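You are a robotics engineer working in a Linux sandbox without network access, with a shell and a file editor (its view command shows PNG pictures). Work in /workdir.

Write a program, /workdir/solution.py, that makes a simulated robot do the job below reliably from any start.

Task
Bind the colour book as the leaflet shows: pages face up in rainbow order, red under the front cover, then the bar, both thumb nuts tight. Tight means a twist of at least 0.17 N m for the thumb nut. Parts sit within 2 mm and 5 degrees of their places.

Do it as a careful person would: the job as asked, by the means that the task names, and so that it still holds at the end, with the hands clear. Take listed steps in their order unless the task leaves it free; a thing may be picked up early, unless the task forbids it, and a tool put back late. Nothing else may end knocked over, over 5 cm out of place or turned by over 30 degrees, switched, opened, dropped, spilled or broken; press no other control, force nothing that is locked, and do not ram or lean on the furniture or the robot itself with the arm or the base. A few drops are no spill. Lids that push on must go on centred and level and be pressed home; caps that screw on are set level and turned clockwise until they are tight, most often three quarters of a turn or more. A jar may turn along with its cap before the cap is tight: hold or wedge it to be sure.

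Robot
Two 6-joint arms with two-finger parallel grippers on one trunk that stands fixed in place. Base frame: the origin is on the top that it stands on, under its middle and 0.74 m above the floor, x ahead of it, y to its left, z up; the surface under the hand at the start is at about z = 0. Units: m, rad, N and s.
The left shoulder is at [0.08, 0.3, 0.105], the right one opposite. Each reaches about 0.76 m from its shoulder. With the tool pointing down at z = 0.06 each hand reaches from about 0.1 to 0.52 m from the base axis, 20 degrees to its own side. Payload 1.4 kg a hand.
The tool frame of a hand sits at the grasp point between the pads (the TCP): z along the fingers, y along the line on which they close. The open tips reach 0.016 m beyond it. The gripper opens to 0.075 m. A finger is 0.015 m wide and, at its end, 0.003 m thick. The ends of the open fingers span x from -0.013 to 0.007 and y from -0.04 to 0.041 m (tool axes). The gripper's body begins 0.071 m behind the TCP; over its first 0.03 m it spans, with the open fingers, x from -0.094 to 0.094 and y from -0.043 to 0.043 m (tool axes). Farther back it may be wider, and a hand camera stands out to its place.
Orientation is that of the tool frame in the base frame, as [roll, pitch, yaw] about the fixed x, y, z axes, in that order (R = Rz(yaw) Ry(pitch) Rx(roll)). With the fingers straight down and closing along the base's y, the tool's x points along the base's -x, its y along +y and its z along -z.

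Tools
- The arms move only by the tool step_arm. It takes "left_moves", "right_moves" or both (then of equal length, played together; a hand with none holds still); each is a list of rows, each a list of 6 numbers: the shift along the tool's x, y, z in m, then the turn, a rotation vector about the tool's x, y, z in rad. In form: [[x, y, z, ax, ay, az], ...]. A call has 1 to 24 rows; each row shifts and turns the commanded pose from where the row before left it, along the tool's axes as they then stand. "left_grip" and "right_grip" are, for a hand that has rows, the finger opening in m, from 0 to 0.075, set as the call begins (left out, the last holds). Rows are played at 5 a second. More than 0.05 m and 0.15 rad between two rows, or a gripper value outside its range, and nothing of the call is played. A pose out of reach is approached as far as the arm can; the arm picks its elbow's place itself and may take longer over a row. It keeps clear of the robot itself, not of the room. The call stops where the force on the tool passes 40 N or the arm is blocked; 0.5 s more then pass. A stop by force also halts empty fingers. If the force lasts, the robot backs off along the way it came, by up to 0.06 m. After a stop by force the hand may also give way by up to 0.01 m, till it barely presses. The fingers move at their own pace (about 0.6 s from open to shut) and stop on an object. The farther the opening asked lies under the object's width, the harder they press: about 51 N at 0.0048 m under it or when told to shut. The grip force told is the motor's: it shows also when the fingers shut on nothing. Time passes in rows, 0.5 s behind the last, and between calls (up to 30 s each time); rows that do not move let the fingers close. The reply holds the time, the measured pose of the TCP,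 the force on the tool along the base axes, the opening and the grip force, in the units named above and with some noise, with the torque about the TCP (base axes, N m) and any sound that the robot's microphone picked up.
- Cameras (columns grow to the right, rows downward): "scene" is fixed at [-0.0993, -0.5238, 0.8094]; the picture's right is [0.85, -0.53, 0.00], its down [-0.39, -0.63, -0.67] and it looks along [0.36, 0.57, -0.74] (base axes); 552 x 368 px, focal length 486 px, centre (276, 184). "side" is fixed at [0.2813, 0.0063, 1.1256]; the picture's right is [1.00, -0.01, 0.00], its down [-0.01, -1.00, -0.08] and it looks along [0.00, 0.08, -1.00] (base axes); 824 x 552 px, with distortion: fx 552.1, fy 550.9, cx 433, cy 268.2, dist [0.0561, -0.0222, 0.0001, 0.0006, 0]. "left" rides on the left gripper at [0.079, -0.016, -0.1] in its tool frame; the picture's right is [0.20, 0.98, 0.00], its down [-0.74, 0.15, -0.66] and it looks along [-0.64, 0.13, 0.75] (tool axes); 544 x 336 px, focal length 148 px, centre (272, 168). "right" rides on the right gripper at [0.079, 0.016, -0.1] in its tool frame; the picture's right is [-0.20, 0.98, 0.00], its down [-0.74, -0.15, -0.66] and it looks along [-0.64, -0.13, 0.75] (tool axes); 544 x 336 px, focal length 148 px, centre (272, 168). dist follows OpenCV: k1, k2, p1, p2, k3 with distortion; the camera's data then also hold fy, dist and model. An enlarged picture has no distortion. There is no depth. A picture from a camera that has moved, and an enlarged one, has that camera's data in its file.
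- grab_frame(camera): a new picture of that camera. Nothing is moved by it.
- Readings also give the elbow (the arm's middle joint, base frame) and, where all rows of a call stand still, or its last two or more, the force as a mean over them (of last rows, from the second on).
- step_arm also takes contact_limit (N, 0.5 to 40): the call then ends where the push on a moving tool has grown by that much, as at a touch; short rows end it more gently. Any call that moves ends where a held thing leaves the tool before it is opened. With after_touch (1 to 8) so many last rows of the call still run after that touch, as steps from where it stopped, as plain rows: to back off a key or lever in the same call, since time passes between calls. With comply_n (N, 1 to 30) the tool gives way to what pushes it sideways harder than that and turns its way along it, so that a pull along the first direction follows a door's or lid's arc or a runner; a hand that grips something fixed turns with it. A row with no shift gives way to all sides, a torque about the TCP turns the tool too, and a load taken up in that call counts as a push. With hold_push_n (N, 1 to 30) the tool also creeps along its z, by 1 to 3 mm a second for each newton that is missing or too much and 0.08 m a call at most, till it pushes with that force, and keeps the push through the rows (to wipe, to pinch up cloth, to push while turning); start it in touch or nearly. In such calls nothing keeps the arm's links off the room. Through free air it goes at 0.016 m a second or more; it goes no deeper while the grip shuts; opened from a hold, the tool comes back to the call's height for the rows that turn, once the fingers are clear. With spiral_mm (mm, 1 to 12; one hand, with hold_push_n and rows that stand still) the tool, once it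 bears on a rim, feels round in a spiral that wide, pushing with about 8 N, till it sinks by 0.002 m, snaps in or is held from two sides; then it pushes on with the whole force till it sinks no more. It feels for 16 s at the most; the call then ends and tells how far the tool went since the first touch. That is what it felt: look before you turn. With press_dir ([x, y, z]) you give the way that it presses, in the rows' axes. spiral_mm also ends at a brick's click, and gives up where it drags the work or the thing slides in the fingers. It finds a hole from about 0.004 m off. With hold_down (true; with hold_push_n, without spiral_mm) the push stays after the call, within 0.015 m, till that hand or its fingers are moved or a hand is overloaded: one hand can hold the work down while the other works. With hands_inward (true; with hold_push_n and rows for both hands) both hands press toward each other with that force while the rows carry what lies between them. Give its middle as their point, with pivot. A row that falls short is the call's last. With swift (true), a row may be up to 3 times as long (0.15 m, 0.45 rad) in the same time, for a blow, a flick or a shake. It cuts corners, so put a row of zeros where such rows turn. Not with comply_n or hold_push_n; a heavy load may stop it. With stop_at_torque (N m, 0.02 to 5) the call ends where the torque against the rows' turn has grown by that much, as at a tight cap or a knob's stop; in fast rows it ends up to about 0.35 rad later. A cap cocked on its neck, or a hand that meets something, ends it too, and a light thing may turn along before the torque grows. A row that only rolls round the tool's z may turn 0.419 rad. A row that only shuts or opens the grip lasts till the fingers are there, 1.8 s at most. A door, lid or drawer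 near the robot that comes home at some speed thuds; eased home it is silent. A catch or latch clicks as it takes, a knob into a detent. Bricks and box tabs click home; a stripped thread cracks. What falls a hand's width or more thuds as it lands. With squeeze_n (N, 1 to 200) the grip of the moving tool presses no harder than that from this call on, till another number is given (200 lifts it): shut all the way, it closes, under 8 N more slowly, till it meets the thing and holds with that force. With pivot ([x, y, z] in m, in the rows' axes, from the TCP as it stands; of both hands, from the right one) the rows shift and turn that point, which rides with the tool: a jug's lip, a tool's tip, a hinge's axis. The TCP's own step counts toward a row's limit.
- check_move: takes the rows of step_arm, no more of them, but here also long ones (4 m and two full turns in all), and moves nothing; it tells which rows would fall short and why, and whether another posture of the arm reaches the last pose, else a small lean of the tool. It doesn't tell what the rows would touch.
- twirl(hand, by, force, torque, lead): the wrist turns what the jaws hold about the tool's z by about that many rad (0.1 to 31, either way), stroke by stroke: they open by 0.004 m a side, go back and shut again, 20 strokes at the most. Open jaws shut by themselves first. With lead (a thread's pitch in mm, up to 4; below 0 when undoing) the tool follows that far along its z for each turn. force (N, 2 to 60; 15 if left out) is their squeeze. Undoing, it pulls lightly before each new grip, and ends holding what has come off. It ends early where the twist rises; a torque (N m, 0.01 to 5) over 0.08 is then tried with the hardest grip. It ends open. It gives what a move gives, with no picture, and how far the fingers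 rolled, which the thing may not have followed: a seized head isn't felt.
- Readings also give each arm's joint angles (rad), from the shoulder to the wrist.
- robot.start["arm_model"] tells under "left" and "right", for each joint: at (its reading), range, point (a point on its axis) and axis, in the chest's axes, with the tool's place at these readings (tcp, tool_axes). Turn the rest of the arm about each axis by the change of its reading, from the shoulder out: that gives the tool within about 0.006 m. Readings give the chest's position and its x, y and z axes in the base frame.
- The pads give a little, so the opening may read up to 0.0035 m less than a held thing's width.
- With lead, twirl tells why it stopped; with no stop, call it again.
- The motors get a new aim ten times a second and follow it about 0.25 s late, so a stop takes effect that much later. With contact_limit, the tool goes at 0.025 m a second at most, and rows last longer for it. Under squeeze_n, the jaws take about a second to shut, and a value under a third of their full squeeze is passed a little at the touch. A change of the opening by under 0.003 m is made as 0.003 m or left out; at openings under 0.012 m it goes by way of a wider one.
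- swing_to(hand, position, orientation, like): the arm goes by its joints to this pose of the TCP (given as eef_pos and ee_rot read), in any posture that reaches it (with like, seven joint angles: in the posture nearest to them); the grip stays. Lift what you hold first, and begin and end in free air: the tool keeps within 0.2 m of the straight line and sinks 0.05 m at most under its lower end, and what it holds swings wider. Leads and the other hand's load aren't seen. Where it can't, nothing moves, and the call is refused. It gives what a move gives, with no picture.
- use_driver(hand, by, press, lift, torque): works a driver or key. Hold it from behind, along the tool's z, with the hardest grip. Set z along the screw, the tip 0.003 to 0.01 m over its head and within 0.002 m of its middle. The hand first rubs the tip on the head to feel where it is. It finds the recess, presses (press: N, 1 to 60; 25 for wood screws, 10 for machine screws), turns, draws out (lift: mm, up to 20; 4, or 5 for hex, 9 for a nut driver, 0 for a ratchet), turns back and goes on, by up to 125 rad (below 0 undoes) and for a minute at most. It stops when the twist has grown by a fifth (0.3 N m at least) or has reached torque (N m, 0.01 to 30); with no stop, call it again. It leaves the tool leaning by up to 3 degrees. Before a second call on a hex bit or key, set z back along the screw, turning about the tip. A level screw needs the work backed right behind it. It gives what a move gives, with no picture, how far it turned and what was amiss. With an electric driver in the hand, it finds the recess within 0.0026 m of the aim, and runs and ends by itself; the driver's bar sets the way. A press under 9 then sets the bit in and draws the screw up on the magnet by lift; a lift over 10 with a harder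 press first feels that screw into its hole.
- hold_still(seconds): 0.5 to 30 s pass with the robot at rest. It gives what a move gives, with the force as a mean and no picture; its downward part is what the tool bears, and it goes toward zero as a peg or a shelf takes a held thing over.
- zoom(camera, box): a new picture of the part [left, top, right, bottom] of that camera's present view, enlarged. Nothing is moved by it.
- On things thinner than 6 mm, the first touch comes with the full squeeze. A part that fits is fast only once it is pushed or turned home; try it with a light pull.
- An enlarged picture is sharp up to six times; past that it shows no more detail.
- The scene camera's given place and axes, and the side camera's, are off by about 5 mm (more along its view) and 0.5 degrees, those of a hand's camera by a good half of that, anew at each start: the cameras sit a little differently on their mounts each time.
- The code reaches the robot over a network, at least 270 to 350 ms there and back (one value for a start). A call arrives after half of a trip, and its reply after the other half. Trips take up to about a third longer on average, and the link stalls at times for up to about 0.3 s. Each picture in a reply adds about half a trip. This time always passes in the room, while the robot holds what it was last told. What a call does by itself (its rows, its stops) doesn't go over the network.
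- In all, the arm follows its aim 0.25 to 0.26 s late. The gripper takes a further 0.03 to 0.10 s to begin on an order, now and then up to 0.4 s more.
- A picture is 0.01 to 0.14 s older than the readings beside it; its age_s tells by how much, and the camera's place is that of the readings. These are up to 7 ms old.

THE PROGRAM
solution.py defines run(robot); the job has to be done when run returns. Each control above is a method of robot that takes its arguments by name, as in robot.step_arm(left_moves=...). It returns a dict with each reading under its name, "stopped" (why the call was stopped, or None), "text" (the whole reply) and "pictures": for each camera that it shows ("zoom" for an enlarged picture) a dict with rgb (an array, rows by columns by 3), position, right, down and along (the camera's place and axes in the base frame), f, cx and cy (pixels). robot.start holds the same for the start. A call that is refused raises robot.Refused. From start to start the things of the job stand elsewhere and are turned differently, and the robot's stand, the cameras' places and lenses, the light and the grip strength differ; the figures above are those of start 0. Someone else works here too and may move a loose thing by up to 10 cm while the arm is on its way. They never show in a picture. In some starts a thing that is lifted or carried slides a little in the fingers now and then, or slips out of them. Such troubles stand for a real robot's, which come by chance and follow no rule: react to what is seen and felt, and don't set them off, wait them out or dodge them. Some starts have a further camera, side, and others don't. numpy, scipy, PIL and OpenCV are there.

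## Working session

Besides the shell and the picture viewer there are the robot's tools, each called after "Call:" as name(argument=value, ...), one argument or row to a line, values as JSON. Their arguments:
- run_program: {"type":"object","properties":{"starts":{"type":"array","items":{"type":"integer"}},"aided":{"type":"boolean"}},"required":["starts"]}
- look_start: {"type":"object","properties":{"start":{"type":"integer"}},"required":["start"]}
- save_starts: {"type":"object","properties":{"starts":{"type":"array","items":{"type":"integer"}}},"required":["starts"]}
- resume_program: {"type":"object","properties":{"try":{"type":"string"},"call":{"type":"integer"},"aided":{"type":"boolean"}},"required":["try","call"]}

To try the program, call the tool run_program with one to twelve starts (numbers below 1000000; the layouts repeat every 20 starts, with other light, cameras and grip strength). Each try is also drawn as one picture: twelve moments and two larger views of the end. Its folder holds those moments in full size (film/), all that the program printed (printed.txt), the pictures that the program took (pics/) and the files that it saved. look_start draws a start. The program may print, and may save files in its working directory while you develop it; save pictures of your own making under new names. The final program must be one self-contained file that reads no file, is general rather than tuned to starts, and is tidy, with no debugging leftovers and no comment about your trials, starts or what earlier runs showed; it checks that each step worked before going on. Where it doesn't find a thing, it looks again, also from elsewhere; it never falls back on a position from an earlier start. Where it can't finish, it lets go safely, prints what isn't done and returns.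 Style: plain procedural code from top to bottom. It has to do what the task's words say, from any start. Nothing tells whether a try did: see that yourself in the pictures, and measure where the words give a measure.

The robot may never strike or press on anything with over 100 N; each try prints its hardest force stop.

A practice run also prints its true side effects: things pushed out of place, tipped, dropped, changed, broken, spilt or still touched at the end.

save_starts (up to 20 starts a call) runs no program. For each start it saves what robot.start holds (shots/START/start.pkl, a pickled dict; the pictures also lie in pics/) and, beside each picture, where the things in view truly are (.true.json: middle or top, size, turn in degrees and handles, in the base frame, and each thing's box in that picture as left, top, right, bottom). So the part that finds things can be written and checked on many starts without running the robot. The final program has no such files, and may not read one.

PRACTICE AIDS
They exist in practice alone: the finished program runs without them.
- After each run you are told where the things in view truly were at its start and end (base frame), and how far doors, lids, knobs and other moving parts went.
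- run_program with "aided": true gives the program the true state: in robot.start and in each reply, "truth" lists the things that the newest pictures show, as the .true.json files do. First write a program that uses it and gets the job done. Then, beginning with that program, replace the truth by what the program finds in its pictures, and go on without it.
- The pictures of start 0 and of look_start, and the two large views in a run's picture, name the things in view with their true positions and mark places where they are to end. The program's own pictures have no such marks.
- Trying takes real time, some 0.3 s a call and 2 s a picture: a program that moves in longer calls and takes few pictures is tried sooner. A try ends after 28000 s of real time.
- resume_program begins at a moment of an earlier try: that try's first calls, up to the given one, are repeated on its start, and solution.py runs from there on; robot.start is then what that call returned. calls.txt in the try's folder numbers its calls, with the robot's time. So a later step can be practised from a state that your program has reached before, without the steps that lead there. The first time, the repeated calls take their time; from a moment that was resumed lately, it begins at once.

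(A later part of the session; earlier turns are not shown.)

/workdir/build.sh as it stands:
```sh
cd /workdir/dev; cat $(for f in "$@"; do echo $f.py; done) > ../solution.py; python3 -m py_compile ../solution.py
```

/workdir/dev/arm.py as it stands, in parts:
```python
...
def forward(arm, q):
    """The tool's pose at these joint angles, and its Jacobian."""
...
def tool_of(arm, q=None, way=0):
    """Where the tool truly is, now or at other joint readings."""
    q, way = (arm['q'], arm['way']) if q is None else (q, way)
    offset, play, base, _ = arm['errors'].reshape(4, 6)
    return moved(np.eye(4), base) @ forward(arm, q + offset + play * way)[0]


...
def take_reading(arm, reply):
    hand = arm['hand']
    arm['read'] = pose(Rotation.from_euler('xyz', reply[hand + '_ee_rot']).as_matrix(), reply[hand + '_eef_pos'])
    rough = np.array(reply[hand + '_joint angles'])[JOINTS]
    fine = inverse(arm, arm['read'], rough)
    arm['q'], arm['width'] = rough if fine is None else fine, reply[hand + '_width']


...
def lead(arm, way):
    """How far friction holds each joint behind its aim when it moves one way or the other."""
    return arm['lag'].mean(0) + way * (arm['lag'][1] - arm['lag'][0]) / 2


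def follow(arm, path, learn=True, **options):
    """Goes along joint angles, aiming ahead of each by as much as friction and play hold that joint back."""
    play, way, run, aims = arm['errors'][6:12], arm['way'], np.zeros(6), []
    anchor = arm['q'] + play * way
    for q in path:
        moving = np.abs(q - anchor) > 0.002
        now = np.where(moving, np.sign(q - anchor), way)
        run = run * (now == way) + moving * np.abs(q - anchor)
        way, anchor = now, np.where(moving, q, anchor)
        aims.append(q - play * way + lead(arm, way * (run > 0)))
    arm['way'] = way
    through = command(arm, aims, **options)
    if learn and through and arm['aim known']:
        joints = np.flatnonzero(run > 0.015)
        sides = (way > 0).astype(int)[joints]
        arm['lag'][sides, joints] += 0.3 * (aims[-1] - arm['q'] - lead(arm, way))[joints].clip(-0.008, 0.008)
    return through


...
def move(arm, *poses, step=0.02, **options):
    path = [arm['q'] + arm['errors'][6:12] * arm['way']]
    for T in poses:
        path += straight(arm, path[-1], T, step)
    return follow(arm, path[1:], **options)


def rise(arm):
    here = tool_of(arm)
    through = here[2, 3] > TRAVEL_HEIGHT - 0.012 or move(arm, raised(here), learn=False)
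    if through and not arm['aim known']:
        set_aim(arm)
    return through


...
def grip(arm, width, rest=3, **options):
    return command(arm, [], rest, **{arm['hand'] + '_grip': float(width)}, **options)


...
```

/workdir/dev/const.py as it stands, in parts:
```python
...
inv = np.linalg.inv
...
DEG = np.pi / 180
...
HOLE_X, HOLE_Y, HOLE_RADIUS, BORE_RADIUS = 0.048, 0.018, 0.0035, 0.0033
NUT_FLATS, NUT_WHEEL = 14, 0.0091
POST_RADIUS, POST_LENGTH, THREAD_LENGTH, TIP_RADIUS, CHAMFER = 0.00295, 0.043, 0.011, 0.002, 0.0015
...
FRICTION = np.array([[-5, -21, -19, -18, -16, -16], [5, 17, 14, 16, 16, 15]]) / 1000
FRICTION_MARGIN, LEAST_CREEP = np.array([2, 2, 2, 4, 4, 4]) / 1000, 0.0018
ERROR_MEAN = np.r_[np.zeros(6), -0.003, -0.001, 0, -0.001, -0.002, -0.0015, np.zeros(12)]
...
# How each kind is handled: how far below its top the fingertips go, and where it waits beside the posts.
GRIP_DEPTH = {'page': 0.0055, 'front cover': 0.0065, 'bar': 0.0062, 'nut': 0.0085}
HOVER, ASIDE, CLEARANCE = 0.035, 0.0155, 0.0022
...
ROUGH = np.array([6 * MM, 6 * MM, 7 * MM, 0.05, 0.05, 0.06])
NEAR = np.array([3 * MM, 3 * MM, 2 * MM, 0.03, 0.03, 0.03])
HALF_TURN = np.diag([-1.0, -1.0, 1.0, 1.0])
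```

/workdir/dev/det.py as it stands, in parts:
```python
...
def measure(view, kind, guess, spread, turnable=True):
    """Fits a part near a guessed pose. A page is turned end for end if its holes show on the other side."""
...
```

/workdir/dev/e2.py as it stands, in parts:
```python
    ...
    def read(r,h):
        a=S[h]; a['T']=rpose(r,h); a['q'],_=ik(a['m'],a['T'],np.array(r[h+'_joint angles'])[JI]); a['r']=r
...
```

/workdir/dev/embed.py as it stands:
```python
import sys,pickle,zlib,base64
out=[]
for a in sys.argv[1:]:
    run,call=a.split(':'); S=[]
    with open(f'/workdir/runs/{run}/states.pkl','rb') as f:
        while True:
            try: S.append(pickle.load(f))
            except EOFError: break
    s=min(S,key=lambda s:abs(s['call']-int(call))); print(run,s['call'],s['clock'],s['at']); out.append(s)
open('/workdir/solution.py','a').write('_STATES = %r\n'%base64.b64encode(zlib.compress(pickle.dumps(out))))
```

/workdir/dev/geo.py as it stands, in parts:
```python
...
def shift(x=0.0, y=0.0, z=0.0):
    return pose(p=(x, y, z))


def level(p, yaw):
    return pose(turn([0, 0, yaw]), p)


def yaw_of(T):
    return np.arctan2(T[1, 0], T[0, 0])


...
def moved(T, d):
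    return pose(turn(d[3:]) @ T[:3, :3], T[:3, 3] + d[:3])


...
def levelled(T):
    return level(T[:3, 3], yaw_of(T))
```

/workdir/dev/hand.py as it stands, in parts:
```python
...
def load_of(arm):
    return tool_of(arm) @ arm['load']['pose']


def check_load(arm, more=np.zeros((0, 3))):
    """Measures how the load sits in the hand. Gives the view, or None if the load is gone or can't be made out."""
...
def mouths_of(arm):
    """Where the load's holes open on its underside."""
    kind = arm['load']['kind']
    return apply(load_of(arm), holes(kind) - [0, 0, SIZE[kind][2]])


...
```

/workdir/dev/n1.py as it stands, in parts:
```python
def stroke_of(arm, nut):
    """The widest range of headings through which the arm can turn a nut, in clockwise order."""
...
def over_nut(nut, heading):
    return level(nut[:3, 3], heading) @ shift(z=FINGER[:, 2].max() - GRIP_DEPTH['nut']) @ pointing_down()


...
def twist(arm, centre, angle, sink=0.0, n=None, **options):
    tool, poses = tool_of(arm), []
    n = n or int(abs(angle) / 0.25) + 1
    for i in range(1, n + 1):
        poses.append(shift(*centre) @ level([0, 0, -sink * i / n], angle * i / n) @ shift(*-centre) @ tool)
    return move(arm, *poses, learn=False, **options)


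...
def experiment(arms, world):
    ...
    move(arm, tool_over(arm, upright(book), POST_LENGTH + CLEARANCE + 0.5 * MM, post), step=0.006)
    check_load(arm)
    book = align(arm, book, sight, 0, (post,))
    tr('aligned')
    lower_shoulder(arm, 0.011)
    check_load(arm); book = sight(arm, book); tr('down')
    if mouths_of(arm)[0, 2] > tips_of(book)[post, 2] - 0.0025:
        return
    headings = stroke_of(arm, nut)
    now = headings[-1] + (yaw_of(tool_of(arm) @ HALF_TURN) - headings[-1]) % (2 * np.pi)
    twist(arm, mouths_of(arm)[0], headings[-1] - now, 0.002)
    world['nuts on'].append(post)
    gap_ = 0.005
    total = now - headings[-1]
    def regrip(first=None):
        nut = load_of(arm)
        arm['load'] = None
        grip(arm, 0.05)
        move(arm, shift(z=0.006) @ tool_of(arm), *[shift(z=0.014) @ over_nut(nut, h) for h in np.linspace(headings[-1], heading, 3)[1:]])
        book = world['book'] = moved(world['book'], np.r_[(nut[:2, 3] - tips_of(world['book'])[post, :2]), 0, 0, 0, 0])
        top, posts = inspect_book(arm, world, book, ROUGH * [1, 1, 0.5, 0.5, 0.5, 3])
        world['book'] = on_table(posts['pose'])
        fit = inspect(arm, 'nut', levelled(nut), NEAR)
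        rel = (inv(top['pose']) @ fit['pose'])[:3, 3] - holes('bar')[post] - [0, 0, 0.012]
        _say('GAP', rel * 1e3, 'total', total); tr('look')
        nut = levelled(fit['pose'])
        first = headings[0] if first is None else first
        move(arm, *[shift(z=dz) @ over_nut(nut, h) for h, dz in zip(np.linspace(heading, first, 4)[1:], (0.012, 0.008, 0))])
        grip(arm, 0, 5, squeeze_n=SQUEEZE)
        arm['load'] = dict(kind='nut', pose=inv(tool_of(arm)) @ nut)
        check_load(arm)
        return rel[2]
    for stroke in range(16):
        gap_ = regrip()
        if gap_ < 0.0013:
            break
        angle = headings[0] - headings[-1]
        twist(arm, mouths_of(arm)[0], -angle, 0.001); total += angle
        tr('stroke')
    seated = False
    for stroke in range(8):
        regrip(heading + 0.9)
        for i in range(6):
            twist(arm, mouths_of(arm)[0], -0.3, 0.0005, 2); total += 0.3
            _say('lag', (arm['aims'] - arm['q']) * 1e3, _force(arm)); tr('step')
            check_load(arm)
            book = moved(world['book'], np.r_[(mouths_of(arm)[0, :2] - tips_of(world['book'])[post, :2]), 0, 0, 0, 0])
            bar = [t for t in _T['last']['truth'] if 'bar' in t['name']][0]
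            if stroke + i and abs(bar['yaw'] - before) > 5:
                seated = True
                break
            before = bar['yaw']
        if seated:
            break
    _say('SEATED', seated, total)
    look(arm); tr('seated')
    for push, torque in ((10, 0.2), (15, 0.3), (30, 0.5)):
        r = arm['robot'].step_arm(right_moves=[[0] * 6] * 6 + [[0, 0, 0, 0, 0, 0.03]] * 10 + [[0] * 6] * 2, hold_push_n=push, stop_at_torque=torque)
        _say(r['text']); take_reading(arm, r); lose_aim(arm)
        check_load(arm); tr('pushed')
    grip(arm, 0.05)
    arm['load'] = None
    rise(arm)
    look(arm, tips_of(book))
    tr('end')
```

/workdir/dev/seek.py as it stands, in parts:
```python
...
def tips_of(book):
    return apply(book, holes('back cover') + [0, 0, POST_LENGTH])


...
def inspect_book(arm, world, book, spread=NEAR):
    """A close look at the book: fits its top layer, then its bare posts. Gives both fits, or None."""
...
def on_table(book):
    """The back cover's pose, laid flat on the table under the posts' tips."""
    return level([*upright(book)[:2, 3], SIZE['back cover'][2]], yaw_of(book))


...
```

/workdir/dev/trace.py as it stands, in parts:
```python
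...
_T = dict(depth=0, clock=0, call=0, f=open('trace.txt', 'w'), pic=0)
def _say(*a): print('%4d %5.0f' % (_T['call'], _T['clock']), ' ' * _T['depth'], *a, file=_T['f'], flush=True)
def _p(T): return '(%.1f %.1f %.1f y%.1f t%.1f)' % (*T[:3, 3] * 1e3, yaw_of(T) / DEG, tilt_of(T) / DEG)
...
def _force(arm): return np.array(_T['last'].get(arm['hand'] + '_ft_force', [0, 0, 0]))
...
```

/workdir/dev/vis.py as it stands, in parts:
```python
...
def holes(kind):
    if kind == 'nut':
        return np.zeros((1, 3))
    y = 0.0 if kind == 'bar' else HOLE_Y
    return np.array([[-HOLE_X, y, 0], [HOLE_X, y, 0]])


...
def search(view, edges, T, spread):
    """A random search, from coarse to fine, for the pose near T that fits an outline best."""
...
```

```bash
cd /workdir; grep -v -e " measure" -e "> inspect" -e "< inspect" -e " move R" runs/019_start3/trace.txt | sed "s/, ('b nut', \[0.265, -0.245, 0.012\], 180.0, 0)//; s/'//g" | cut -c1-200 | tail -n +9 | head -150
```

```text
 797  1120  heading -17.241481014821854
 798  1123    travel R (343.3 -39.1 91.5 y167.4 t0.3) = True [ 0.2 -0.6  0.7 -2.  -2.9 -3.7]
 799  1123    check_load R = v799 (-1.1 -0.4 -5.3 y-76.5 t0.4) w23.2 z [74.9] F[0 0 0]
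 800  1123  high [(g bar, [0.349, 0.01, 0.033], -88.0, 0), (b nut, [0.342, -0.041, 0.081], -179.0, 1)] [0 0 0]
 801  1126    travel R (349.1 -35.4 91.3 y166.7 t0.6) = True [-1.2  0.4  0.2 -4.5  1.8  1.1]
 802  1126    check_load R = v802 (-1.1 -0.4 -5.4 y-76.5 t0.3) w23.2 z [73.9] F[0 0 0]
 803  1126  high [(g bar, [0.349, 0.01, 0.033], -88.0, 0), (b nut, [0.347, -0.037, 0.08], -179.0, 0)] [0 0 0]
 804  1126  offset (-0.4 -17.8 -32.0 y-0.5 t0.9)
 806  1130    check_load R = v806 (-1.2 -0.3 -5.2 y-76.4 t0.5) w23.2 z [50.2] F[0 0 0]
 807  1130  M [-0.2  0.7  1.6]
 809  1133  M [-0.4  0.6  1.7]
 811  1136  M [-0.4  0.2  1.6]
 813  1138  M [-0.6  0.1  1.5]
 815  1140  M [ 0.3 -0.2  1.2]
 815  1140  aligned [(g bar, [0.349, 0.01, 0.033], -88.0, 0), (b nut, [0.352, -0.037, 0.056], -178.0, 1)] [0 0 0]
 816  1143    lower_shoulder R 0.0110 = True z [43.6] F[-5.2 -4.7  2. ]
 817  1143    check_load R = v817 (-1.3 -0.4 -5.2 y-75.0 t0.8) w23.2 z [43.5] F[0 0 0]
 818  1143  M [-1.2 -0.3 -4.8]
 818  1143  down [(g bar, [0.349, 0.01, 0.033], -88.0, 0), (b nut, [0.35, -0.037, 0.05], -177.0, 0)] [0 0 0]
 823  1152  GAP [0.1 0.7 5.4] total 0.9670969609802289
 823  1152  look [(g bar, [0.348, 0.011, 0.033], -88.0, 0), (b nut, [0.35, -0.037, 0.049], 134.0, 0)] [0 0 0]
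 827  1164    check_load R = v827 (0.2 -0.3 -3.6 y69.9 t0.7) w22.6 z [44.3] F[0 0 0]
 829  1173  stroke [(g bar, [0.351, 0.013, 0.033], -90.0, 0), (b nut, [0.351, -0.035, 0.049], -87.0, 0)] [ 5.  9. 12.]
 833  1179  GAP [0.3 0.1 5.2] total 4.806821315367754
 833  1179  look [(g bar, [0.351, 0.013, 0.033], -90.0, 0), (b nut, [0.351, -0.035, 0.049], -87.0, 0)] [0 0 0]
 837  1190    check_load R = v837 (-0.1 -0.3 -5.2 y-150.3 t0.7) w23.2 z [43.7] F[0 0 0]
 839  1199  stroke [(g bar, [0.352, 0.013, 0.033], -92.0, 0), (b nut, [0.351, -0.035, 0.048], 51.0, 0)] [-2.  5. 11.]
 843  1204  GAP [0.3 0.2 4.4] total 8.64654566975528
 843  1204  look [(g bar, [0.352, 0.013, 0.033], -92.0, 0), (b nut, [0.35, -0.035, 0.048], 51.0, 0)] [0 0 0]
 847  1216    check_load R = v847 (-1.3 -0.3 -5.5 y-11.7 t0.6) w23.4 z [42.9] F[0 0 0]
 849  1225  stroke [(g bar, [0.354, 0.014, 0.033], -95.0, 0), (b nut, [0.351, -0.033, 0.048], -170.0, 0)] [ 2. 14. 10.]
 853  1230  GAP [-0.   0.6  3.7] total 12.486270024142804
 853  1230  look [(g bar, [0.354, 0.014, 0.033], -95.0, 0), (b nut, [0.351, -0.033, 0.048], -170.0, 0)] [0 0 0]
 857  1241    check_load R = v857 (-0.4 -0.3 -4.4 y127.4 t0.7) w23.8 z [42.2] F[0 0 0]
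 859  1251  stroke [(g bar, [0.361, 0.014, 0.033], -104.0, 0), (b nut, [0.35, -0.032, 0.047], -30.0, 0)] [-9. 22. 11.]
 863  1256  GAP [-0.5  0.1  3.6] total 16.32599437853033
 863  1256  look [(g bar, [0.361, 0.014, 0.033], -104.0, 0), (b nut, [0.35, -0.032, 0.047], -30.0, 0)] [0 0 0]
 867  1267    check_load R = v867 (0.2 -0.3 -6.8 y-92.6 t0.5) w23.9 z [41.8] F[0 0 0]
 869  1277  stroke [(g bar, [0.364, 0.015, 0.033], -106.0, 0), (b nut, [0.351, -0.031, 0.046], 109.0, 0)] [ 0. 15. 12.]
 873  1282  GAP [0.1 0.  2.7] total 20.165718732917853
 873  1282  look [(g bar, [0.364, 0.015, 0.033], -106.0, 0), (b nut, [0.351, -0.031, 0.046], 109.0, 0)] [0 0 0]
 877  1293    check_load R = v877 (-0.1 -0.3 -6.0 y46.0 t0.6) w23.9 z [41.2] F[0 0 0]
 879  1303  stroke [(g bar, [0.365, 0.014, 0.034], -107.0, 0), (b nut, [0.351, -0.032, 0.046], -111.0, 0)] [-11.  27.  17.]
 883  1308  GAP [-0.1 -0.   1.8] total 24.005443087305377
 883  1308  look [(g bar, [0.365, 0.014, 0.034], -107.0, 0), (b nut, [0.351, -0.032, 0.046], -111.0, 0)] [0 0 0]
 887  1319    check_load R = v887 (0.0 -0.3 -6.1 y-174.2 t0.5) w23.8 z [40.5] F[0 0 0]
 889  1329  stroke [(g bar, [0.368, 0.014, 0.034], -110.0, 0), (b nut, [0.351, -0.031, 0.045], 29.0, 0)] [14.  0. 13.]
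 893  1334  GAP [-0.1  0.1  1.3] total 27.8451674416929
 893  1334  look [(g bar, [0.368, 0.014, 0.034], -110.0, 0), (b nut, [0.351, -0.031, 0.045], 29.0, 0)] [0 0 0]
 897  1345    check_load R = v897 (0.5 -0.3 -6.0 y-34.1 t0.7) w23.6 z [39.9] F[0 0 0]
 899  1354  stroke [(g bar, [0.37, 0.013, 0.034], -114.0, 0), (b nut, [0.35, -0.031, 0.045], 170.0, 0)] [-9. 17. 12.]
 903  1360  GAP [-0.  -0.1  1. ] total 31.684891796080425
 903  1360  look [(g bar, [0.37, 0.013, 0.034], -114.0, 0), (b nut, [0.35, -0.031, 0.045], 170.0, 0)] [0 0 0]
 907  1371    check_load R = v907 (-0.8 -0.3 -5.5 y106.8 t0.7) w22.8 z [39.1] F[0 0 0]
 913  1386  GAP [-0.5 -0.2  1. ] total 31.684891796080425
 913  1386  look [(g bar, [0.37, 0.013, 0.034], -114.0, 0), (b nut, [0.351, -0.031, 0.045], 170.0, 0)] [0 0 0]
 916  1394    check_load R = v916 (0.5 -0.3 -8.0 y-133.9 t0.4) w23.9 z [38.7] F[0 0 0]
 917  1396  lag [ -5.4 -29.2  19.9 -17.4  -1.5   1.1] [9.7 9.8 3.1]
 917  1396  step [(g bar, [0.37, 0.014, 0.034], -114.0, 0), (b nut, [0.351, -0.031, 0.045], 153.0, 0)] [-14.  16.  10.]
 918  1396    check_load R = v918 (0.5 -0.3 -8.0 y-134.0 t0.6) w23.9 z [39.2] F[0 0 0]
 919  1400  lag [ -5.  -27.2  13.4 -12.8  14.1   0.4] [6.5 5.  2.5]
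 919  1400  step [(g bar, [0.371, 0.013, 0.034], -114.0, 0), (b nut, [0.352, -0.031, 0.045], 135.0, 0)] [22. -1. 11.]
 920  1400    check_load R = v920 (0.6 -0.3 -8.0 y-134.0 t1.0) w23.9 z [39.2] F[0 0 0]
 921  1402  lag [ -6.6 -26.1  12.8 -12.3  13.4   1.9] [8.6 7.7 1.9]
 921  1402  step [(g bar, [0.371, 0.013, 0.034], -114.0, 0), (b nut, [0.352, -0.031, 0.044], 117.0, 0)] [-1. 19. 13.]
 922  1402    check_load R = v922 (0.5 -0.3 -7.9 y-133.8 t1.2) w23.9 z [39.3] F[0 0 0]
 923  1405  lag [ -6.2 -28.2  15.8 -16.5  12.8  -2.7] [9.4 7.7 1.8]
 923  1405  step [(g bar, [0.373, 0.012, 0.034], -116.0, 0), (b nut, [0.353, -0.031, 0.044], 99.0, 0)] [-2. 23. 10.]
 924  1405    check_load R = v924 (0.6 -0.3 -7.9 y-133.8 t1.4) w23.9 z [39.3] F[0 0 0]
 925  1408  lag [ -7.  -27.7  14.6 -17.9  14.7  -2.8] [8.6 7.6 1.9]
 925  1408  step [(g bar, [0.374, 0.012, 0.034], -117.0, 0), (b nut, [0.352, -0.031, 0.044], 81.0, 0)] [-6. 28. 14.]
 926  1408    check_load R = v926 (0.6 -0.3 -7.9 y-133.9 t1.5) w23.9 z [39.2] F[0 0 0]
 927  1411  lag [ 11.7 -29.2  15.9 -16.7   6.5   1.8] [6.8 4.5 1.9]
 927  1411  step [(g bar, [0.375, 0.01, 0.034], -119.0, 0), (b nut, [0.352, -0.032, 0.044], 64.0, 0)] [ 0.  4. 11.]
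 928  1411    check_load R = v928 (0.5 -0.3 -7.9 y-133.9 t1.6) w23.9 z [39.2] F[0 0 0]
 932  1417  GAP [-0.3  0.2  0.8] total 33.48489179608041
 932  1417  look [(g bar, [0.375, 0.011, 0.034], -119.0, 0), (b nut, [0.352, -0.032, 0.044], 64.0, 0)] [0 0 0]
 935  1424    check_load R = v935 (1.8 -0.4 -4.3 y119.6 t0.2) w23.2 z [38.6] F[0 0 0]
 936  1427  lag [ -5.6 -25.6  13.7 -13.6  -1.2   4. ] [10.5  9.4  4.6]
 936  1427  step [(g bar, [0.376, 0.01, 0.034], -118.0, 0), (b nut, [0.353, -0.032, 0.044], 46.0, 0)] [-5. 16. 13.]
 937  1427    check_load R = v937 (1.9 -0.4 -4.4 y119.0 t0.1) w23.0 z [39.1] F[0 0 0]
 938  1430  lag [ -7.3 -34.3  24.2 -23.1  -1.9  -1.5] [10.1  8.3  2.1]
 938  1430  step [(g bar, [0.376, 0.01, 0.034], -118.0, 0), (b nut, [0.353, -0.032, 0.044], 27.0, 0)] [ 6.  9. 12.]
 939  1430    check_load R = v939 (2.0 -0.4 -4.3 y118.0 t0.2) w23.0 z [39.3] F[0 0 0]
 940  1433  lag [ -7.1 -29.7  15.7 -16.4  -1.1   1.2] [7.6 6.8 1.8]
 940  1433  step [(g bar, [0.376, 0.01, 0.034], -118.0, 0), (b nut, [0.353, -0.032, 0.044], 9.0, 0)] [-1.  4. 12.]
 941  1433    check_load R = v941 (2.0 -0.4 -4.3 y117.8 t0.2) w23.0 z [39.] F[0 0 0]
 942  1435  lag [ -8.5 -24.   10.  -10.   -1.1  -4.3] [9.3 8.5 1.5]
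 942  1435  step [(g bar, [0.376, 0.011, 0.034], -119.0, 0), (b nut, [0.353, -0.031, 0.044], -11.0, 0)] [-6. 23. 12.]
 943  1435    check_load R = v943 (2.6 -0.4 -4.4 y114.9 t0.2) w22.6 z [39.1] F[0 0 0]
 944  1438  lag [ -8.5 -29.4  15.5 -18.6   2.1  -0.3] [6.9 6.6 1.3]
 944  1438  step [(g bar, [0.376, 0.011, 0.034], -119.0, 0), (b nut, [0.352, -0.03, 0.044], -29.0, 0)] [ 6. -8. 10.]
 945  1438    check_load R = v945 (2.6 -0.4 -4.4 y114.9 t0.4) w22.6 z [39.] F[0 0 0]
 946  1441  lag [  7.7 -29.4  16.7 -15.    2.7  -7.5] [10.   5.3  1.2]
 946  1441  step [(g bar, [0.377, 0.012, 0.034], -121.0, 0), (b nut, [0.352, -0.029, 0.044], -48.0, 0)] [-10.  17.  11.]
 947  1441    check_load R = v947 (2.6 -0.4 -4.3 y114.5 t0.4) w22.6 z [38.8] F[0 0 0]
 951  1447  GAP [-0.4 -0.9  0.5] total 35.284891796080394
 951  1447  look [(g bar, [0.377, 0.012, 0.034], -121.0, 0), (b nut, [0.352, -0.029, 0.044], -48.0, 0)] [0 0 0]
 954  1454    check_load R = v954 (1.2 -0.3 -4.2 y8.2 t0.1) w23.8 z [38.2] F[0 0 0]
 955  1457  lag [ -6.2 -27.3  17.1 -11.6  -0.3   2.5] [10.2  9.6  2.5]
 955  1457  step [(g bar, [0.377, 0.012, 0.034], -121.0, 0), (b nut, [0.352, -0.029, 0.044], -65.0, 0)] [-16.  15.  11.]
 956  1457    check_load R = v956 (1.2 -0.3 -4.1 y8.3 t0.3) w23.8 z [38.8] F[0 0 0]
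 957  1460  lag [ -5.6 -26.   11.7  -9.4  -0.2  -1.4] [5.5 6.4 0.6]
 957  1460  step [(g bar, [0.378, 0.012, 0.034], -121.0, 0), (b nut, [0.352, -0.029, 0.044], -83.0, 0)] [-6.  9. 11.]
 958  1460    check_load R = v958 (1.2 -0.3 -4.1 y8.6 t0.6) w23.6 z [38.7] F[0 0 0]
 959  1463  lag [ -6.9 -29.4  16.7 -14.1  15.    2.4] [7.  5.3 3.2]
 959  1463  step [(g bar, [0.378, 0.012, 0.034], -121.0, 0), (b nut, [0.352, -0.028, 0.044], -100.0, 0)] [20.  4. 12.]
 960  1463    check_load R = v960 (1.2 -0.3 -4.1 y8.5 t0.7) w23.6 z [38.6] F[0 0 0]
 961  1466  lag [ -7.3 -30.8  19.9 -18.   13.3   4.7] [7.2 6.9 1.9]
 961  1466  step [(g bar, [0.378, 0.012, 0.034], -123.0, 0), (b nut, [0.352, -0.028, 0.044], -117.0, 0)] [23.  3. 11.]
 962  1466    check_load R = v962 (1.2 -0.3 -4.2 y8.8 t0.8) w23.6 z [38.7] F[0 0 0]
 963  1468  lag [ -7.7 -26.2  11.1 -13.   17.4  -1.2] [5.1 5.  1.3]
 963  1468  step [(g bar, [0.378, 0.012, 0.034], -124.0, 0), (b nut, [0.351, -0.028, 0.044], -135.0, 0)] [ 9.  9. 14.]
 964  1468    check_load R = v964 (1.2 -0.3 -4.1 y8.8 t0.9) w23.6 z [38.7] F[0 0 0]
 965  1471  lag [  6.7 -27.3  13.3 -12.6   4.2  -0.9] [9.1 5.5 1.6]
 965  1471  step [(g bar, [0.38, 0.011, 0.034], -127.0, 0), (b nut, [0.35, -0.028, 0.044], -153.0, 0)] [-12.  19.  12.]
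 966  1471    check_load R = v966 (1.2 -0.3 -4.1 y9.0 t1.1) w23.6 z [38.7] F[0 0 0]
 970  1477  GAP [-0.1 -0.8  0.4] total 37.08489179608038
 970  1477  look [(g bar, [0.38, 0.011, 0.034], -127.0, 0), (b nut, [0.35, -0.028, 0.044], -153.0, 0)] [0 0 0]
 973  1484    check_load R = v973 (1.4 -0.3 -6.3 y-97.0 t0.2) w23.8 z [37.8] F[0 0 0]
 974  1487  lag [ -7.1 -32.7  25.  -20.4  -3.4   3.5] [9.2 8.7 3.1]
 974  1487  step [(g bar, [0.381, 0.011, 0.034], -128.0, 0), (b nut, [0.35, -0.027, 0.044], -170.0, 0)] [ 0.  4. 13.]
 975  1487    check_load R = v975 (1.3 -0.3 -6.3 y-97.1 t0.1) w23.8 z [38.7] F[0 0 0]
 976  1490  lag [-10.7 -31.9  20.5 -21.5   0.    7.6] [7.2 7.1 1.4]
 976  1490  step [(g bar, [0.379, 0.012, 0.034], -129.0, 0), (b nut, [0.348, -0.026, 0.044], 173.0, 0)] [14. -8. 17.]
 977  1490    check_load R = v977 (1.4 -0.3 -6.3 y-96.9 t0.1) w23.8 z [38.5] F[0 0 0]
 978  1493  lag [-10.9 -29.5  16.3 -14.5   3.9   5.4] [8.1 8.8 2.3]
 978  1493  step [(g bar, [0.381, 0.011, 0.034], -134.0, 0), (b nut, [0.347, -0.024, 0.044], 156.0, 0)] [-3.  4. 16.]
 979  1493    check_load R = v979 (1.4 -0.4 -6.3 y-96.9 t0.2) w23.8 z [38.4] F[0 0 0]
 980  1496  lag [-13.3 -29.5  16.7 -15.6   2.1   6.5] [8.7 8.6 2.5]
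 980  1496  step [(g bar, [0.388, 0.002, 0.034], -150.0, 0), (b nut, [0.345, -0.021, 0.044], 139.0, 0)] [-4. -5. 14.]
 981  1496    check_load R = v981 (1.3 -0.3 -6.3 y-97.0 t0.2) w23.8 z [38.4] F[0 0 0]
 981  1496  SEATED True 38.284891796080366
 982  1496  seated [(g bar, [0.388, 0.002, 0.034], -151.0, 0), (b nut, [0.345, -0.021, 0.044], 139.0, 0)] [0 0 0]
 983  1503  clock: 1503.0
left_eef_pos: [0.2942, 0.414, 0.1221]
left_ee_rot: [-3.1, 0.126, -2.632]
left_ft_force: [6.4, 2.8, 2.1]
left_mean force: [6.65, 2.22, 2.48]
left_ft_torque: [0.04, 0.04, -0.06]
left_width: 0.034
left_gripper_force: 0.1
left_joint angles: [-0.483, 0.003, 0.0, 1.819, 1.19, 1.532, 0.028]
left_elbow: [0.079, 0.31, 0.369]
right_eef_pos: [0.3426, -0.0182, 0.0565]
right_ee_rot: [3.088, -0.016, 2.347]
right_ft_force: [5.9, 3.6, 13.0]
right_mean force: [4.79, 3.38, 13.16]
right_ft_torque: [-0.28, 0.06, 0.22]
right_width: 0.0238
```

```bash
cd /workdir; grep -v -e "> inspect" -e "< inspect" -e " move R" -e "^left_" -e "^chest" -e elbow -e "joint angles" runs/019_start3/trace.txt | sed "s/, ('b nut', \[0.265, -0.245, 0.012\], 180.0, 0)//; s/'//g" | cut -c1-300 | tail -n 58; cat > /tmp/k.py <<'E'
import pickle,numpy as np
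np.set_printoptions(precision=3,suppress=True,linewidth=200)
L=pickle.load(open('/workdir/runs/019_start3/log.pkl','rb'))
tau=np.array([J.T@np.r_[F,M] for q,a,J,F,M,c in L]); lag=np.array([a-q for q,a,J,F,M,c in L])
for j in range(6):
    A=np.c_[lag[:,j],np.ones(len(lag))]; x=np.linalg.lstsq(A,-tau[:,j],rcond=None)[0]; print(j,x,np.std(A@x+tau[:,j]),np.std(tau[:,j]),np.corrcoef(lag[:,j],-tau[:,j])[0,1])
E
python3 /tmp/k.py
```

```text
 973  1484    measure v973 nut (350.3 -25.7 49.5 y-62.7 t0.0) [ 3.  3.  2. 30. 30. 30.] = fit[nut (350.8 -25.7 49.8 y-62.7 t0.2) s[0.98, 0.98] h0.10 hs0.90 c(40 0.99 0.19)] 
 973  1484    check_load R = v973 (1.4 -0.3 -6.3 y-97.0 t0.2) w23.8 z [37.8] F[0 0 0]
 974  1487  lag [ -7.1 -32.7  25.  -20.4  -3.4   3.5] [9.2 8.7 3.1]
 974  1487  step [(g bar, [0.381, 0.011, 0.034], -128.0, 0), (b nut, [0.35, -0.027, 0.044], -170.0, 0)] [ 0.  4. 13.]
 975  1487    measure v975 nut (351.2 -25.3 50.7 y-80.2 t0.0) [ 3.  3.  2. 30. 30. 30.] = fit[nut (351.2 -25.4 50.7 y-80.3 t0.2) s[0.91, 0.99] h0.18 hs0.84 c(40 0.98 0.17)] 
 975  1487    check_load R = v975 (1.3 -0.3 -6.3 y-97.1 t0.1) w23.8 z [38.7] F[0 0 0]
 976  1490  lag [-10.7 -31.9  20.5 -21.5   0.    7.6] [7.2 7.1 1.4]
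 976  1490  step [(g bar, [0.379, 0.012, 0.034], -129.0, 0), (b nut, [0.348, -0.026, 0.044], 173.0, 0)] [14. -8. 17.]
 977  1490    measure v977 nut (349.4 -24.5 50.6 y-97.5 t0.2) [ 3.  3.  2. 30. 30. 30.] = fit[nut (349.5 -24.5 50.5 y-97.4 t0.1) s[0.92, 0.99] h0.11 hs0.92 c(41 0.99 0.21)] 
 977  1490    check_load R = v977 (1.4 -0.3 -6.3 y-96.9 t0.1) w23.8 z [38.5] F[0 0 0]
 978  1493  lag [-10.9 -29.5  16.3 -14.5   3.9   5.4] [8.1 8.8 2.3]
 978  1493  step [(g bar, [0.381, 0.011, 0.034], -134.0, 0), (b nut, [0.347, -0.024, 0.044], 156.0, 0)] [-3.  4. 16.]
 979  1493    measure v979 nut (348.1 -22.5 50.4 y-114.7 t0.2) [ 3.  3.  2. 30. 30. 30.] = fit[nut (348.1 -22.5 50.4 y-114.6 t0.2) s[0.98, 0.98] h0.13 hs0.89 c(41 0.98 0.22)] 
 979  1493    check_load R = v979 (1.4 -0.4 -6.3 y-96.9 t0.2) w23.8 z [38.4] F[0 0 0]
 980  1496  lag [-13.3 -29.5  16.7 -15.6   2.1   6.5] [8.7 8.6 2.5]
 980  1496  step [(g bar, [0.388, 0.002, 0.034], -150.0, 0), (b nut, [0.345, -0.021, 0.044], 139.0, 0)] [-4. -5. 14.]
 981  1496    measure v981 nut (345.9 -20.2 50.3 y-131.7 t0.3) [ 3.  3.  2. 30. 30. 30.] = fit[nut (345.9 -20.1 50.4 y-131.7 t0.3) s[0.96, 0.98] h0.11 hs0.90 c(43 0.99 0.23)] 
 981  1496    check_load R = v981 (1.3 -0.3 -6.3 y-97.0 t0.2) w23.8 z [38.4] F[0 0 0]
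 981  1496  SEATED True 38.284891796080366
 982  1496  seated [(g bar, [0.388, 0.002, 0.034], -151.0, 0), (b nut, [0.345, -0.021, 0.044], 139.0, 0)] [0 0 0]
 983  1503  clock: 1503.0
right_eef_pos: [0.3426, -0.0182, 0.0565]
right_ee_rot: [3.088, -0.016, 2.347]
right_ft_force: [5.9, 3.6, 13.0]
right_mean force: [4.79, 3.38, 13.16]
right_ft_torque: [-0.28, 0.06, 0.22]
right_width: 0.0238
right_gripper_force: 34.3
right joints allow a turn about the tools z of: [0.524, -3.665]
 984  1503    measure v984 nut (346.8 -21.4 47.8 y-148.7 t2.4) [ 3.  3.  2. 30. 30. 30.] = fit[nut (346.8 -21.3 48.4 y-148.9 t0.4) s[0.98, 0.99] h0.08 hs0.86 c(42 0.99 0.19)] 
 984  1503    check_load R = v984 (1.2 -0.2 -5.7 y-97.2 t2.0) w23.8 z [36.4] F[0 0 0]
 984  1503  pushed [(g bar, [0.391, -0.003, 0.034], -156.0, 0), (b nut, [0.347, -0.022, 0.044], 121.0, 0)] [0 0 0]
 985  1508  clock: 1508.4
right_eef_pos: [0.342, -0.0154, 0.0545]
right_ee_rot: [3.084, -0.061, 2.038]
right_ft_force: [2.2, 0.2, 17.5]
right_mean force: [2.41, 0.18, 17.81]
right_ft_torque: [-0.25, 0.09, 0.15]
right_width: 0.0239
right_gripper_force: 35.2
right joints allow a turn about the tools z of: [0.175, -4.014]
 986  1508    measure v986 nut (346.9 -19.5 45.9 y-166.7 t2.7) [ 3.  3.  2. 30. 30. 30.] = fit[nut (346.8 -19.6 47.6 y-161.7 t0.3) s[0.95, 0.98] h0.18 hs0.90 c(45 0.99 0.17)] 
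 986  1508    check_load R = v986 (1.2 -0.2 -4.0 y-92.3 t3.7) w23.9 z [35.6] F[0 0 0]
 986  1508  pushed [(g bar, [0.392, -0.002, 0.034], -157.0, 0), (b nut, [0.347, -0.021, 0.043], 109.0, 0)] [0 0 0]
 987  1513  clock: 1512.8
right_eef_pos: [0.34, -0.0127, 0.0468]
right_ee_rot: [3.112, -0.119, 1.803]
right_ft_force: [-2.1, -7.0, 30.7]
right_ft_torque: [-0.37, 0.09, 0.18]
right_width: 0.0239
right_gripper_force: 34.6
right hand out of reach, approached as far as the arm can: row 15 (row 15: joint 6 at its end (1 is at the shoulder); short by 0.0 m and 0.017 rad)
right joints allow a turn about the tools z of: [0.0, -4.189]
 988  1513    measure v988 nut (344.8 -17.6 39.8 y-175.1 t3.7) [ 3.  3.  2. 30. 30. 30.] = fit[nut (344.7 -17.5 40.7 y-176.3 t0.9) s[0.86, 0.99] h0.23 hs0.85 c(44 0.98 0.16)] 
 988  1513    check_load R = v988 (1.0 -0.3 -3.2 y-93.4 t6.6) w23.9 z [28.7] F[0 0 0]
 988  1513  pushed [(g bar, [0.393, 0.0, 0.034], -157.0, 1), (b nut, [0.348, -0.019, 0.043], 94.0, 0)] [0 0 0]
 991  1518    set_aim R = None 
 992  1518  end [(g bar, [0.394, 0.003, 0.034], -157.0, 1), (b nut, [0.349, -0.016, 0.043], 93.0, 0)] [0 0 0]
0 [42.447  0.082] 0.3651172909154831 0.4797152621579926 0.6486198698330289
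1 [-26.227   0.141] 0.7401943133871918 0.9292649024390254 -0.6045891667356776
2 [162.018  -0.076] 0.9835390435272109 2.3489611893638656 0.9081189204658192
3 [-150.427   -0.589] 0.9118323357809452 1.779045398742787 -0.8586632132710253
4 [ 7.308 -0.075] 0.20695322167363223 0.22142190446234603 0.35555438447505666
5 [-11.362  -0.097] 0.2246363803047123 0.2748975354874174 -0.5764051821344307
```

```bash
cd /workdir; cat > /tmp/k.py <<'E'
import pickle,numpy as np,re
np.set_printoptions(precision=2,suppress=True,linewidth=200)
L=pickle.load(open('/workdir/runs/019_start3/log.pkl','rb'))
T=open('/workdir/runs/019_start3/trace.txt').read()
held={int(m) for m in re.findall(r'\n +(\d+) +\d+ +(?:stroke|step|lower_sh)',T)}|{822}
free=[e for e in L if e[5] not in held and np.abs(e[1]-e[0]).max()<0.03 and (e[5]<816 or re.search(r'\n +%d +\d+ +move'%e[5],T))]
print(len(L),len(free))
lag=np.array([a-q for q,a,J,F,M,c in free]); F=np.array([e[3] for e in free]); M=np.array([e[4] for e in free])
def fit(name,As,Y):
    A=np.vstack([As(e[2])*(e[1]-e[0]) for e in free]); A=np.c_[A,np.tile(np.eye(3),(len(free),1))]
    x=np.linalg.lstsq(A,Y.ravel(),rcond=None)[0]; print(name,x,'res',np.std(A@x-Y.ravel()).round(3),np.std(Y).round(3))
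fit('F pinv v',lambda J:np.linalg.pinv(J[:3].T),F)
fit('F inv',lambda J:np.linalg.inv(J.T)[:3],F)
fit('M inv',lambda J:np.linalg.inv(J.T)[3:],M)
fit('M pinv w',lambda J:np.linalg.pinv(J[3:].T),M)
fit('M axes',lambda J:J[3:],M)
for lam in (0.01,0.03,0.1):
  for s in (1,0.3,0.1):
    D=np.diag([1,1,1,s,s,s])
    f=lambda J:D@np.linalg.solve(D@J@J.T@D+lam**2*np.eye(6),D@J)
    fit('F damp %s %s'%(lam,s),lambda J:f(J)[:3],F); fit('M damp',lambda J:f(J)[3:],M)
for e in free[:40:2]: print(e[5],(e[1]-e[0])*1e3,e[3],e[4])
E
python3 /tmp/k.py
```

```text
95 29
F pinv v [ -39.04  -15.92 -230.92  -20.98   16.11  189.57   -1.6    -0.84   -0.44] res 2.193 4.553
F inv [-58.43 -50.55 -46.36  -6.55 367.08  -6.68  -0.16  -0.26   0.07] res 1.526 4.553
M inv [-4.18 -0.26  0.25 -5.09 -5.87 -3.73  0.01 -0.    0.01] res 0.032 0.081
M pinv w [  4.02  -1.36  -2.79 -23.82  -6.6   -9.16   0.01  -0.01   0.01] res 0.027 0.081
M axes [ 1.98 -0.46 -0.93 -7.94 -6.56 -4.56  0.01 -0.01  0.01] res 0.028 0.081
F damp 0.01 1 [-58.49 -50.85 -46.84  -6.68 369.55  -6.69  -0.16  -0.27   0.06] res 1.524 4.553
M damp [-4.19 -0.26  0.25 -5.12 -5.87 -3.73  0.01 -0.    0.01] res 0.032 0.081
F damp 0.01 0.3 [-58.33 -51.07 -47.06  -6.84 386.62  -6.64  -0.17  -0.27   0.05] res 1.523 4.553
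M damp [-4.19 -0.25  0.25 -5.16 -5.88 -3.74  0.01 -0.    0.01] res 0.032 0.081
F damp 0.01 0.1 [-56.38 -52.89 -48.97  -8.11 332.78  -5.39  -0.19  -0.29  -0.02] res 1.521 4.553
M damp [-4.24 -0.24  0.25 -5.43 -5.96 -3.79  0.01 -0.    0.01] res 0.032 0.081
F damp 0.03 1 [-58.97 -53.12 -50.63  -7.74 387.85  -6.82  -0.2   -0.31  -0.02] res 1.515 4.553
M damp [-4.23 -0.22  0.22 -5.36 -5.88 -3.77  0.01 -0.    0.01] res 0.032 0.081
F damp 0.03 0.3 [-57.01 -54.86 -52.59  -8.97 315.14  -5.52  -0.23  -0.32  -0.08] res 1.515 4.553
M damp [-4.28 -0.21  0.22 -5.63 -5.96 -3.82  0.01 -0.    0.01] res 0.032 0.081
F damp 0.03 0.1 [ -63.29  -63.57  -69.41  -13.93 -126.73   -8.54   -0.45   -0.44   -0.48] res 1.556 4.553
M damp [-4.67 -0.23  0.14 -7.83 -6.68 -4.29  0.01 -0.01  0.02] res 0.031 0.081
F damp 0.1 1 [-64.82 -71.99 -93.41 -17.09 175.46  -6.88  -0.52  -0.59  -0.57] res 1.551 4.553
M damp [-4.4  -0.03 -0.44 -7.13 -6.04 -4.07  0.01 -0.    0.02] res 0.031 0.081
F damp 0.1 0.3 [ -72.71  -75.66 -112.61  -19.13 -148.18  -11.47   -0.72   -0.68   -0.8 ] res 1.663 4.553
M damp [-4.59 -0.19 -0.68 -9.25 -6.91 -4.64  0.01 -0.    0.02] res 0.031 0.081
F damp 0.1 0.1 [ -63.16  -53.35 -186.86   -7.59  -21.49   -2.3    -1.5    -1.07   -0.81] res 2.125 4.553
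M damp [ -3.96  -2.95  -7.32 -23.18 -14.02  -9.16   0.01  -0.     0.02] res 0.03 0.081
792 [  6.87  15.03   9.79 -12.52 -10.87  12.1 ] [2.7, -0.7, 2.6] [-0.12, 0.04, 0.13]
795 [ 10.    10.47  12.71 -13.48  16.58  10.64] [1.7, -1.9, 3.5] [0.03, 0.14, 0.07]
798 [  5.94  18.78 -19.24  14.91  12.66  10.77] [-7.6, -8.0, -5.0] [0.15, 0.0, 0.11]
805 [ -6.39  17.09   8.61  -9.41  -1.41 -11.39] [0.7, 3.2, 2.5] [-0.06, 0.03, -0.08]
810 [-1.62 -2.97 -0.41 -2.99 13.04 -2.01] [-0.3, 0.6, 0.1] [0.06, 0.05, -0.03]
814 [ -0.71  -2.47  -1.86 -10.99  13.62  -3.  ] [0.1, 0.8, 0.1] [-0.01, 0.11, 0.0]
821 [  8.53  16.68 -12.27   9.22 -15.33 -17.29] [-7.0, -8.2, -2.8] [0.0, -0.12, -0.09]
831 [  9.36  22.2  -25.21  14.49 -13.11 -18.67] [-8.5, -7.8, -3.3] [0.0, -0.11, -0.06]
845 [ -7.91 -28.29  14.14 -12.6  -11.61 -16.23] [5.2, 8.1, 1.0] [-0.13, -0.02, -0.03]
861 [ 10.14  23.56 -21.21  11.63 -13.47 -21.66] [-9.2, -9.3, -3.6] [-0.01, -0.14, -0.11]
881 [ 10.24  15.63 -17.71   9.82 -13.1  -26.13] [-6.6, -7.0, -3.2] [-0.02, -0.15, -0.1]
901 [ 10.62  15.86 -11.55   8.16 -13.63 -26.32] [-5.2, -5.6, -1.3] [-0.02, -0.1, -0.08]
933 [  9.94  16.06  20.31 -17.13   0.63 -28.32] [0.2, -0.2, 2.5] [-0.07, 0.03, -0.07]
952 [  8.34  21.23   3.68  -6.68   1.51 -29.49] [2.6, 1.1, 2.9] [-0.04, 0.07, -0.09]
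971 [ 10.57  17.76  24.64 -19.17 -12.86 -29.53] [1.7, -0.1, 3.5] [-0.12, 0.02, -0.05]
```

```bash
cd /workdir; python3 - <<'E'
p='dev/const.py'; s=open(p).read()
s=s.replace("FRICTION_MARGIN, LEAST","STIFFNESS = np.array([80, 80, 80, 10, 10, 10])\nFRICTION_MARGIN, LEAST")
s=s.replace("'nut': 0.0085}","'nut': 0.0075}").replace("NUT_FLATS, NUT_WHEEL = 14, 0.0091","NUT_FLATS, NUT_WHEEL, PITCH = 14, 0.0091, 0.001")
open(p,'w').write(s)
p='dev/arm.py'; s=open(p).read()
s=s.replace('''def follow(arm, path, learn=True, **options):
    """Goes along joint angles, aiming ahead of each by as much as friction and play hold that joint back."""''','''def follow(arm, path, learn=True, push=0.0, **options):
    """Goes along joint angles, aiming ahead of each by as much as friction and play hold that joint back.

    With a push, it aims farther by as much as the joints give when the tool presses down with that force.
    """''')
s=s.replace("        aims.append(q - play * way + lead(arm, way * (run > 0)))","        aims.append(q - play * way + lead(arm, way * (run > 0)) - push * forward(arm, q)[1][2] / STIFFNESS)")
s=s.replace("    arm['q'], arm['width'] = rough if fine is None else fine, reply[hand + '_width']","    arm['q'], arm['width'] = rough if fine is None else fine, reply[hand + '_width']\n    arm['twist'] = reply[hand + '_ft_torque'][2]")
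open(p,'w').write(s)
p='dev/n1.py'; s=open(p).read()
s=s[:s.index("    headings = stroke_of(arm, nut)\n    now")]+'''    headings = stroke_of(arm, nut)
    now = headings[-1] + (yaw_of(tool_of(arm) @ HALF_TURN) - headings[-1]) % (2 * np.pi)
    twist(arm, mouths_of(arm)[0], headings[-1] - now, 0, push=6)
    world['nuts on'].append(post)
    total = now - headings[-1]
    def regrip():
        move(arm, tool_of(arm), learn=False)
        nut = load_of(arm)
        arm['load'] = None
        grip(arm, 0.05)
        move(arm, shift(z=0.006) @ tool_of(arm), *[shift(z=0.014) @ over_nut(nut, h) for h in np.linspace(headings[-1], heading, 3)[1:]])
        book = world['book'] = moved(world['book'], np.r_[(nut[:2, 3] - tips_of(world['book'])[post, :2]), 0, 0, 0, 0])
        top, posts = inspect_book(arm, world, book, ROUGH * [1, 1, 0.5, 0.5, 0.5, 3])
        world['book'] = on_table(posts['pose'])
        fit = measure(top['view'], 'nut', levelled(nut), NEAR)
        rel = (inv(top['pose']) @ fit['pose'])[:3, 3] - holes('bar')[post] - [0, 0, 0.012]
        _say('GAP', rel * 1e3, 'total', total, 'yaw', yaw_of(top['pose']) / DEG); tr('look')
        nut = levelled(fit['pose'])
        move(arm, *[shift(z=dz) @ over_nut(nut, h) for h, dz in zip(np.linspace(heading, headings[0], 4)[1:], (0.012, 0.012, 0.012))], over_nut(nut, headings[0]), step=0.004)
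        grip(arm, 0, 5, squeeze_n=50)
        arm['load'] = dict(kind='nut', pose=inv(tool_of(arm)) @ nut)
        check_load(arm)
        return rel[2]
    angle = headings[0] - headings[-1]
    for stroke in range(16):
        gap_ = regrip()
        if gap_ < 0.0014:
            break
        twist(arm, mouths_of(arm)[0], -angle, 0, push=10); total += angle
        _say('lag', (arm['aims'] - arm['q']) * 1e3, _force(arm), _p(tool_of(arm))); tr('stroke')
    for stroke in range(4):
        if stroke:
            regrip()
        centre, first = mouths_of(arm)[0], tool_of(arm)
        for i in range(1, 13):
            move(arm, shift(*centre) @ level([0, 0, 0], -0.3 * i) @ shift(*-centre) @ first, push=20, learn=False); total += 0.3
            _say('lag', (arm['aims'] - arm['q']) * 1e3, _force(arm), _p(tool_of(arm))); tr('step %.1f' % total)
            bar = [t for t in _T['last']['truth'] if 'bar' in t['name']][0]
            if i % 3 == 0: check_load(arm)
            if stroke + i == 1: before = bar['yaw']
            if abs(bar['yaw'] - before) > 20:
                break
        else:
            continue
        break
    regrip()
    grip(arm, 0.05)
    arm['load'] = None
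    rise(arm)
    tr('end')
'''
open(p,'w').write(s)
E
sh build.sh const geo vis det arm seek hand n1 trace; python3 dev/embed.py 017_start3:790
```

```text
017_start3 790 1107.5 end
```

Call:
resume_program(
  try="017_start3",
  call=790,
  aided=true,
)

```text
start 3: the program ran to its end; ended at 1124 s after 9 calls; force stops 0; side effects: none; picture: runs/020_start3/film.png
truly, at the start (base frame, m): back cover middle [0.337, 0.001, 0.024], turned -90.0 degrees; pink page middle [0.354, 0.223, 0.016], turned 1.0 degrees; purple page middle [0.39, -0.411, 0.016], turned 0.0 degrees; blue page middle [0.39, -0.159, 0.016], turned 0.0 degrees; green page middle [0.349, 0.391, 0.016], turned 1.0 degrees; yellow page middle [0.356, 0.139, 0.016], turned 1.0 degrees; orange page middle [0.39, -0.327, 0.016], turned 0.0 degrees; red page middle [0.351, 0.307, 0.016], turned 1.0 degrees; front cover middle [0.39, -0.243, 0.016], turned 0.0 degrees; binding bar middle [0.229, 0.212, 0.01], turned -89.0 degrees; thumb nut middle [0.265, -0.175, 0.012], turned 180.0 degrees; thumb nut middle [0.265, -0.245, 0.012], turned 180.0 degrees; right page board middle [0.35, -0.285, 0.007], turned -90.0 degrees; left page board middle [0.313, 0.264, 0.007], turned -89.0 degrees; blue t-shirt middle [0.611, 0.389, 0.036], its own corners (two of the hem, then the upper outer ends) [[0.532, 0.385, 0.005], [0.604, 0.393, 0.005], [0.66, 0.291, 0.005], [0.556, 0.466, 0.005]], the middle of its top edge [0.695, 0.367, 0.009], 21% lying open; washing basket middle [0.608, 0.38, 0.03], turned -90.0 degrees
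truly, at the end (base frame, m): back cover middle [0.331, 0.01, 0.024], turned -88.0 degrees; pink page middle [0.331, 0.01, 0.006], turned -88.0 degrees; purple page middle [0.331, 0.01, 0.009], turned -88.0 degrees; blue page middle [0.331, 0.01, 0.012], turned -88.0 degrees; green page middle [0.331, 0.01, 0.015], turned -88.0 degrees; yellow page middle [0.331, 0.011, 0.018], turned -89.0 degrees; orange page middle [0.331, 0.011, 0.021], turned -88.0 degrees; red page middle [0.331, 0.011, 0.024], turned -89.0 degrees; front cover middle [0.331, 0.011, 0.027], turned -89.0 degrees; binding bar middle [0.349, 0.01, 0.033], turned -88.0 degrees; thumb nut middle [0.317, -0.111, 0.007], turned 171.0 degrees; thumb nut middle [0.265, -0.245, 0.012], turned -180.0 degrees; left page board middle [0.313, 0.264, 0.007], turned -89.0 degrees; right page board middle [0.35, -0.285, 0.007], turned -90.0 degrees; colour book leaflet middle [0.592, -0.047, 0.133], turned -91.0 degrees; blue t-shirt middle [0.611, 0.389, 0.036], its own corners (two of the hem, then the upper outer ends) [[0.532, 0.385, 0.005], [0.604, 0.393, 0.005], [0.66, 0.291, 0.005], [0.556, 0.466, 0.005]], the middle of its top edge [0.695, 0.367, 0.009], 21% lying open
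lution.py", line 1497, in run
    globals().get('experiment', globals().get('bind'))(state['arms'], state['world'])
    ~~~~~~~~~~~~~~~~~~~~~~~~~~~~~~~~~~~~~~~~~~~~~~~~~~^^^^^^^^^^^^^^^^^^^^^^^^^^^^^^^
  File "solution.py", line 1337, in experiment
    travel(arm, tool_over(arm, book, POST_LENGTH + 0.026, post))
                ~~~~~~~~~^^^^^^^^^^^^^^^^^^^^^^^^^^^^^^^^^^^^^^
  File "solution.py", line 1133, in tool_over
    return seat(book, arm['load']['kind'], height, post) @ inv(arm['load']['pose'])
                      ~~~~~~~~~~~^^^^^^^^
TypeError: 'NoneType' object is not subscriptable
```

```bash
cd /workdir; grep -v -e " measure" -e "> inspect" -e "< inspect" -e " move R" -e " look " runs/020_start3/trace.txt | sed "s/, ('b nut', \[0.265, -0.245, 0.012\], 180.0, 0)//; s/'//g; s/g bar, //; s/b nut, //; s/ 0\.\([0-9]\)/ .\1/g; s/check_load R = v[0-9]*/CL/; s/F\[0 0 0\]//" | cut -c6-200 | tail -n +20 | awk '/ lag /{sub(/^ *[0-9]+ +lag/,"");l=$0;next}{print $0 l; l=""}' | tr -s ' '
```

```text
e "solution.py", line 1133, in tool_over
eturn seat(book, arm[load][kind], height, post) @ inv(arm[load][pose])
 ~~~~~~~~~~~^^^^^^^^
rror: NoneType object is not subscriptable
```

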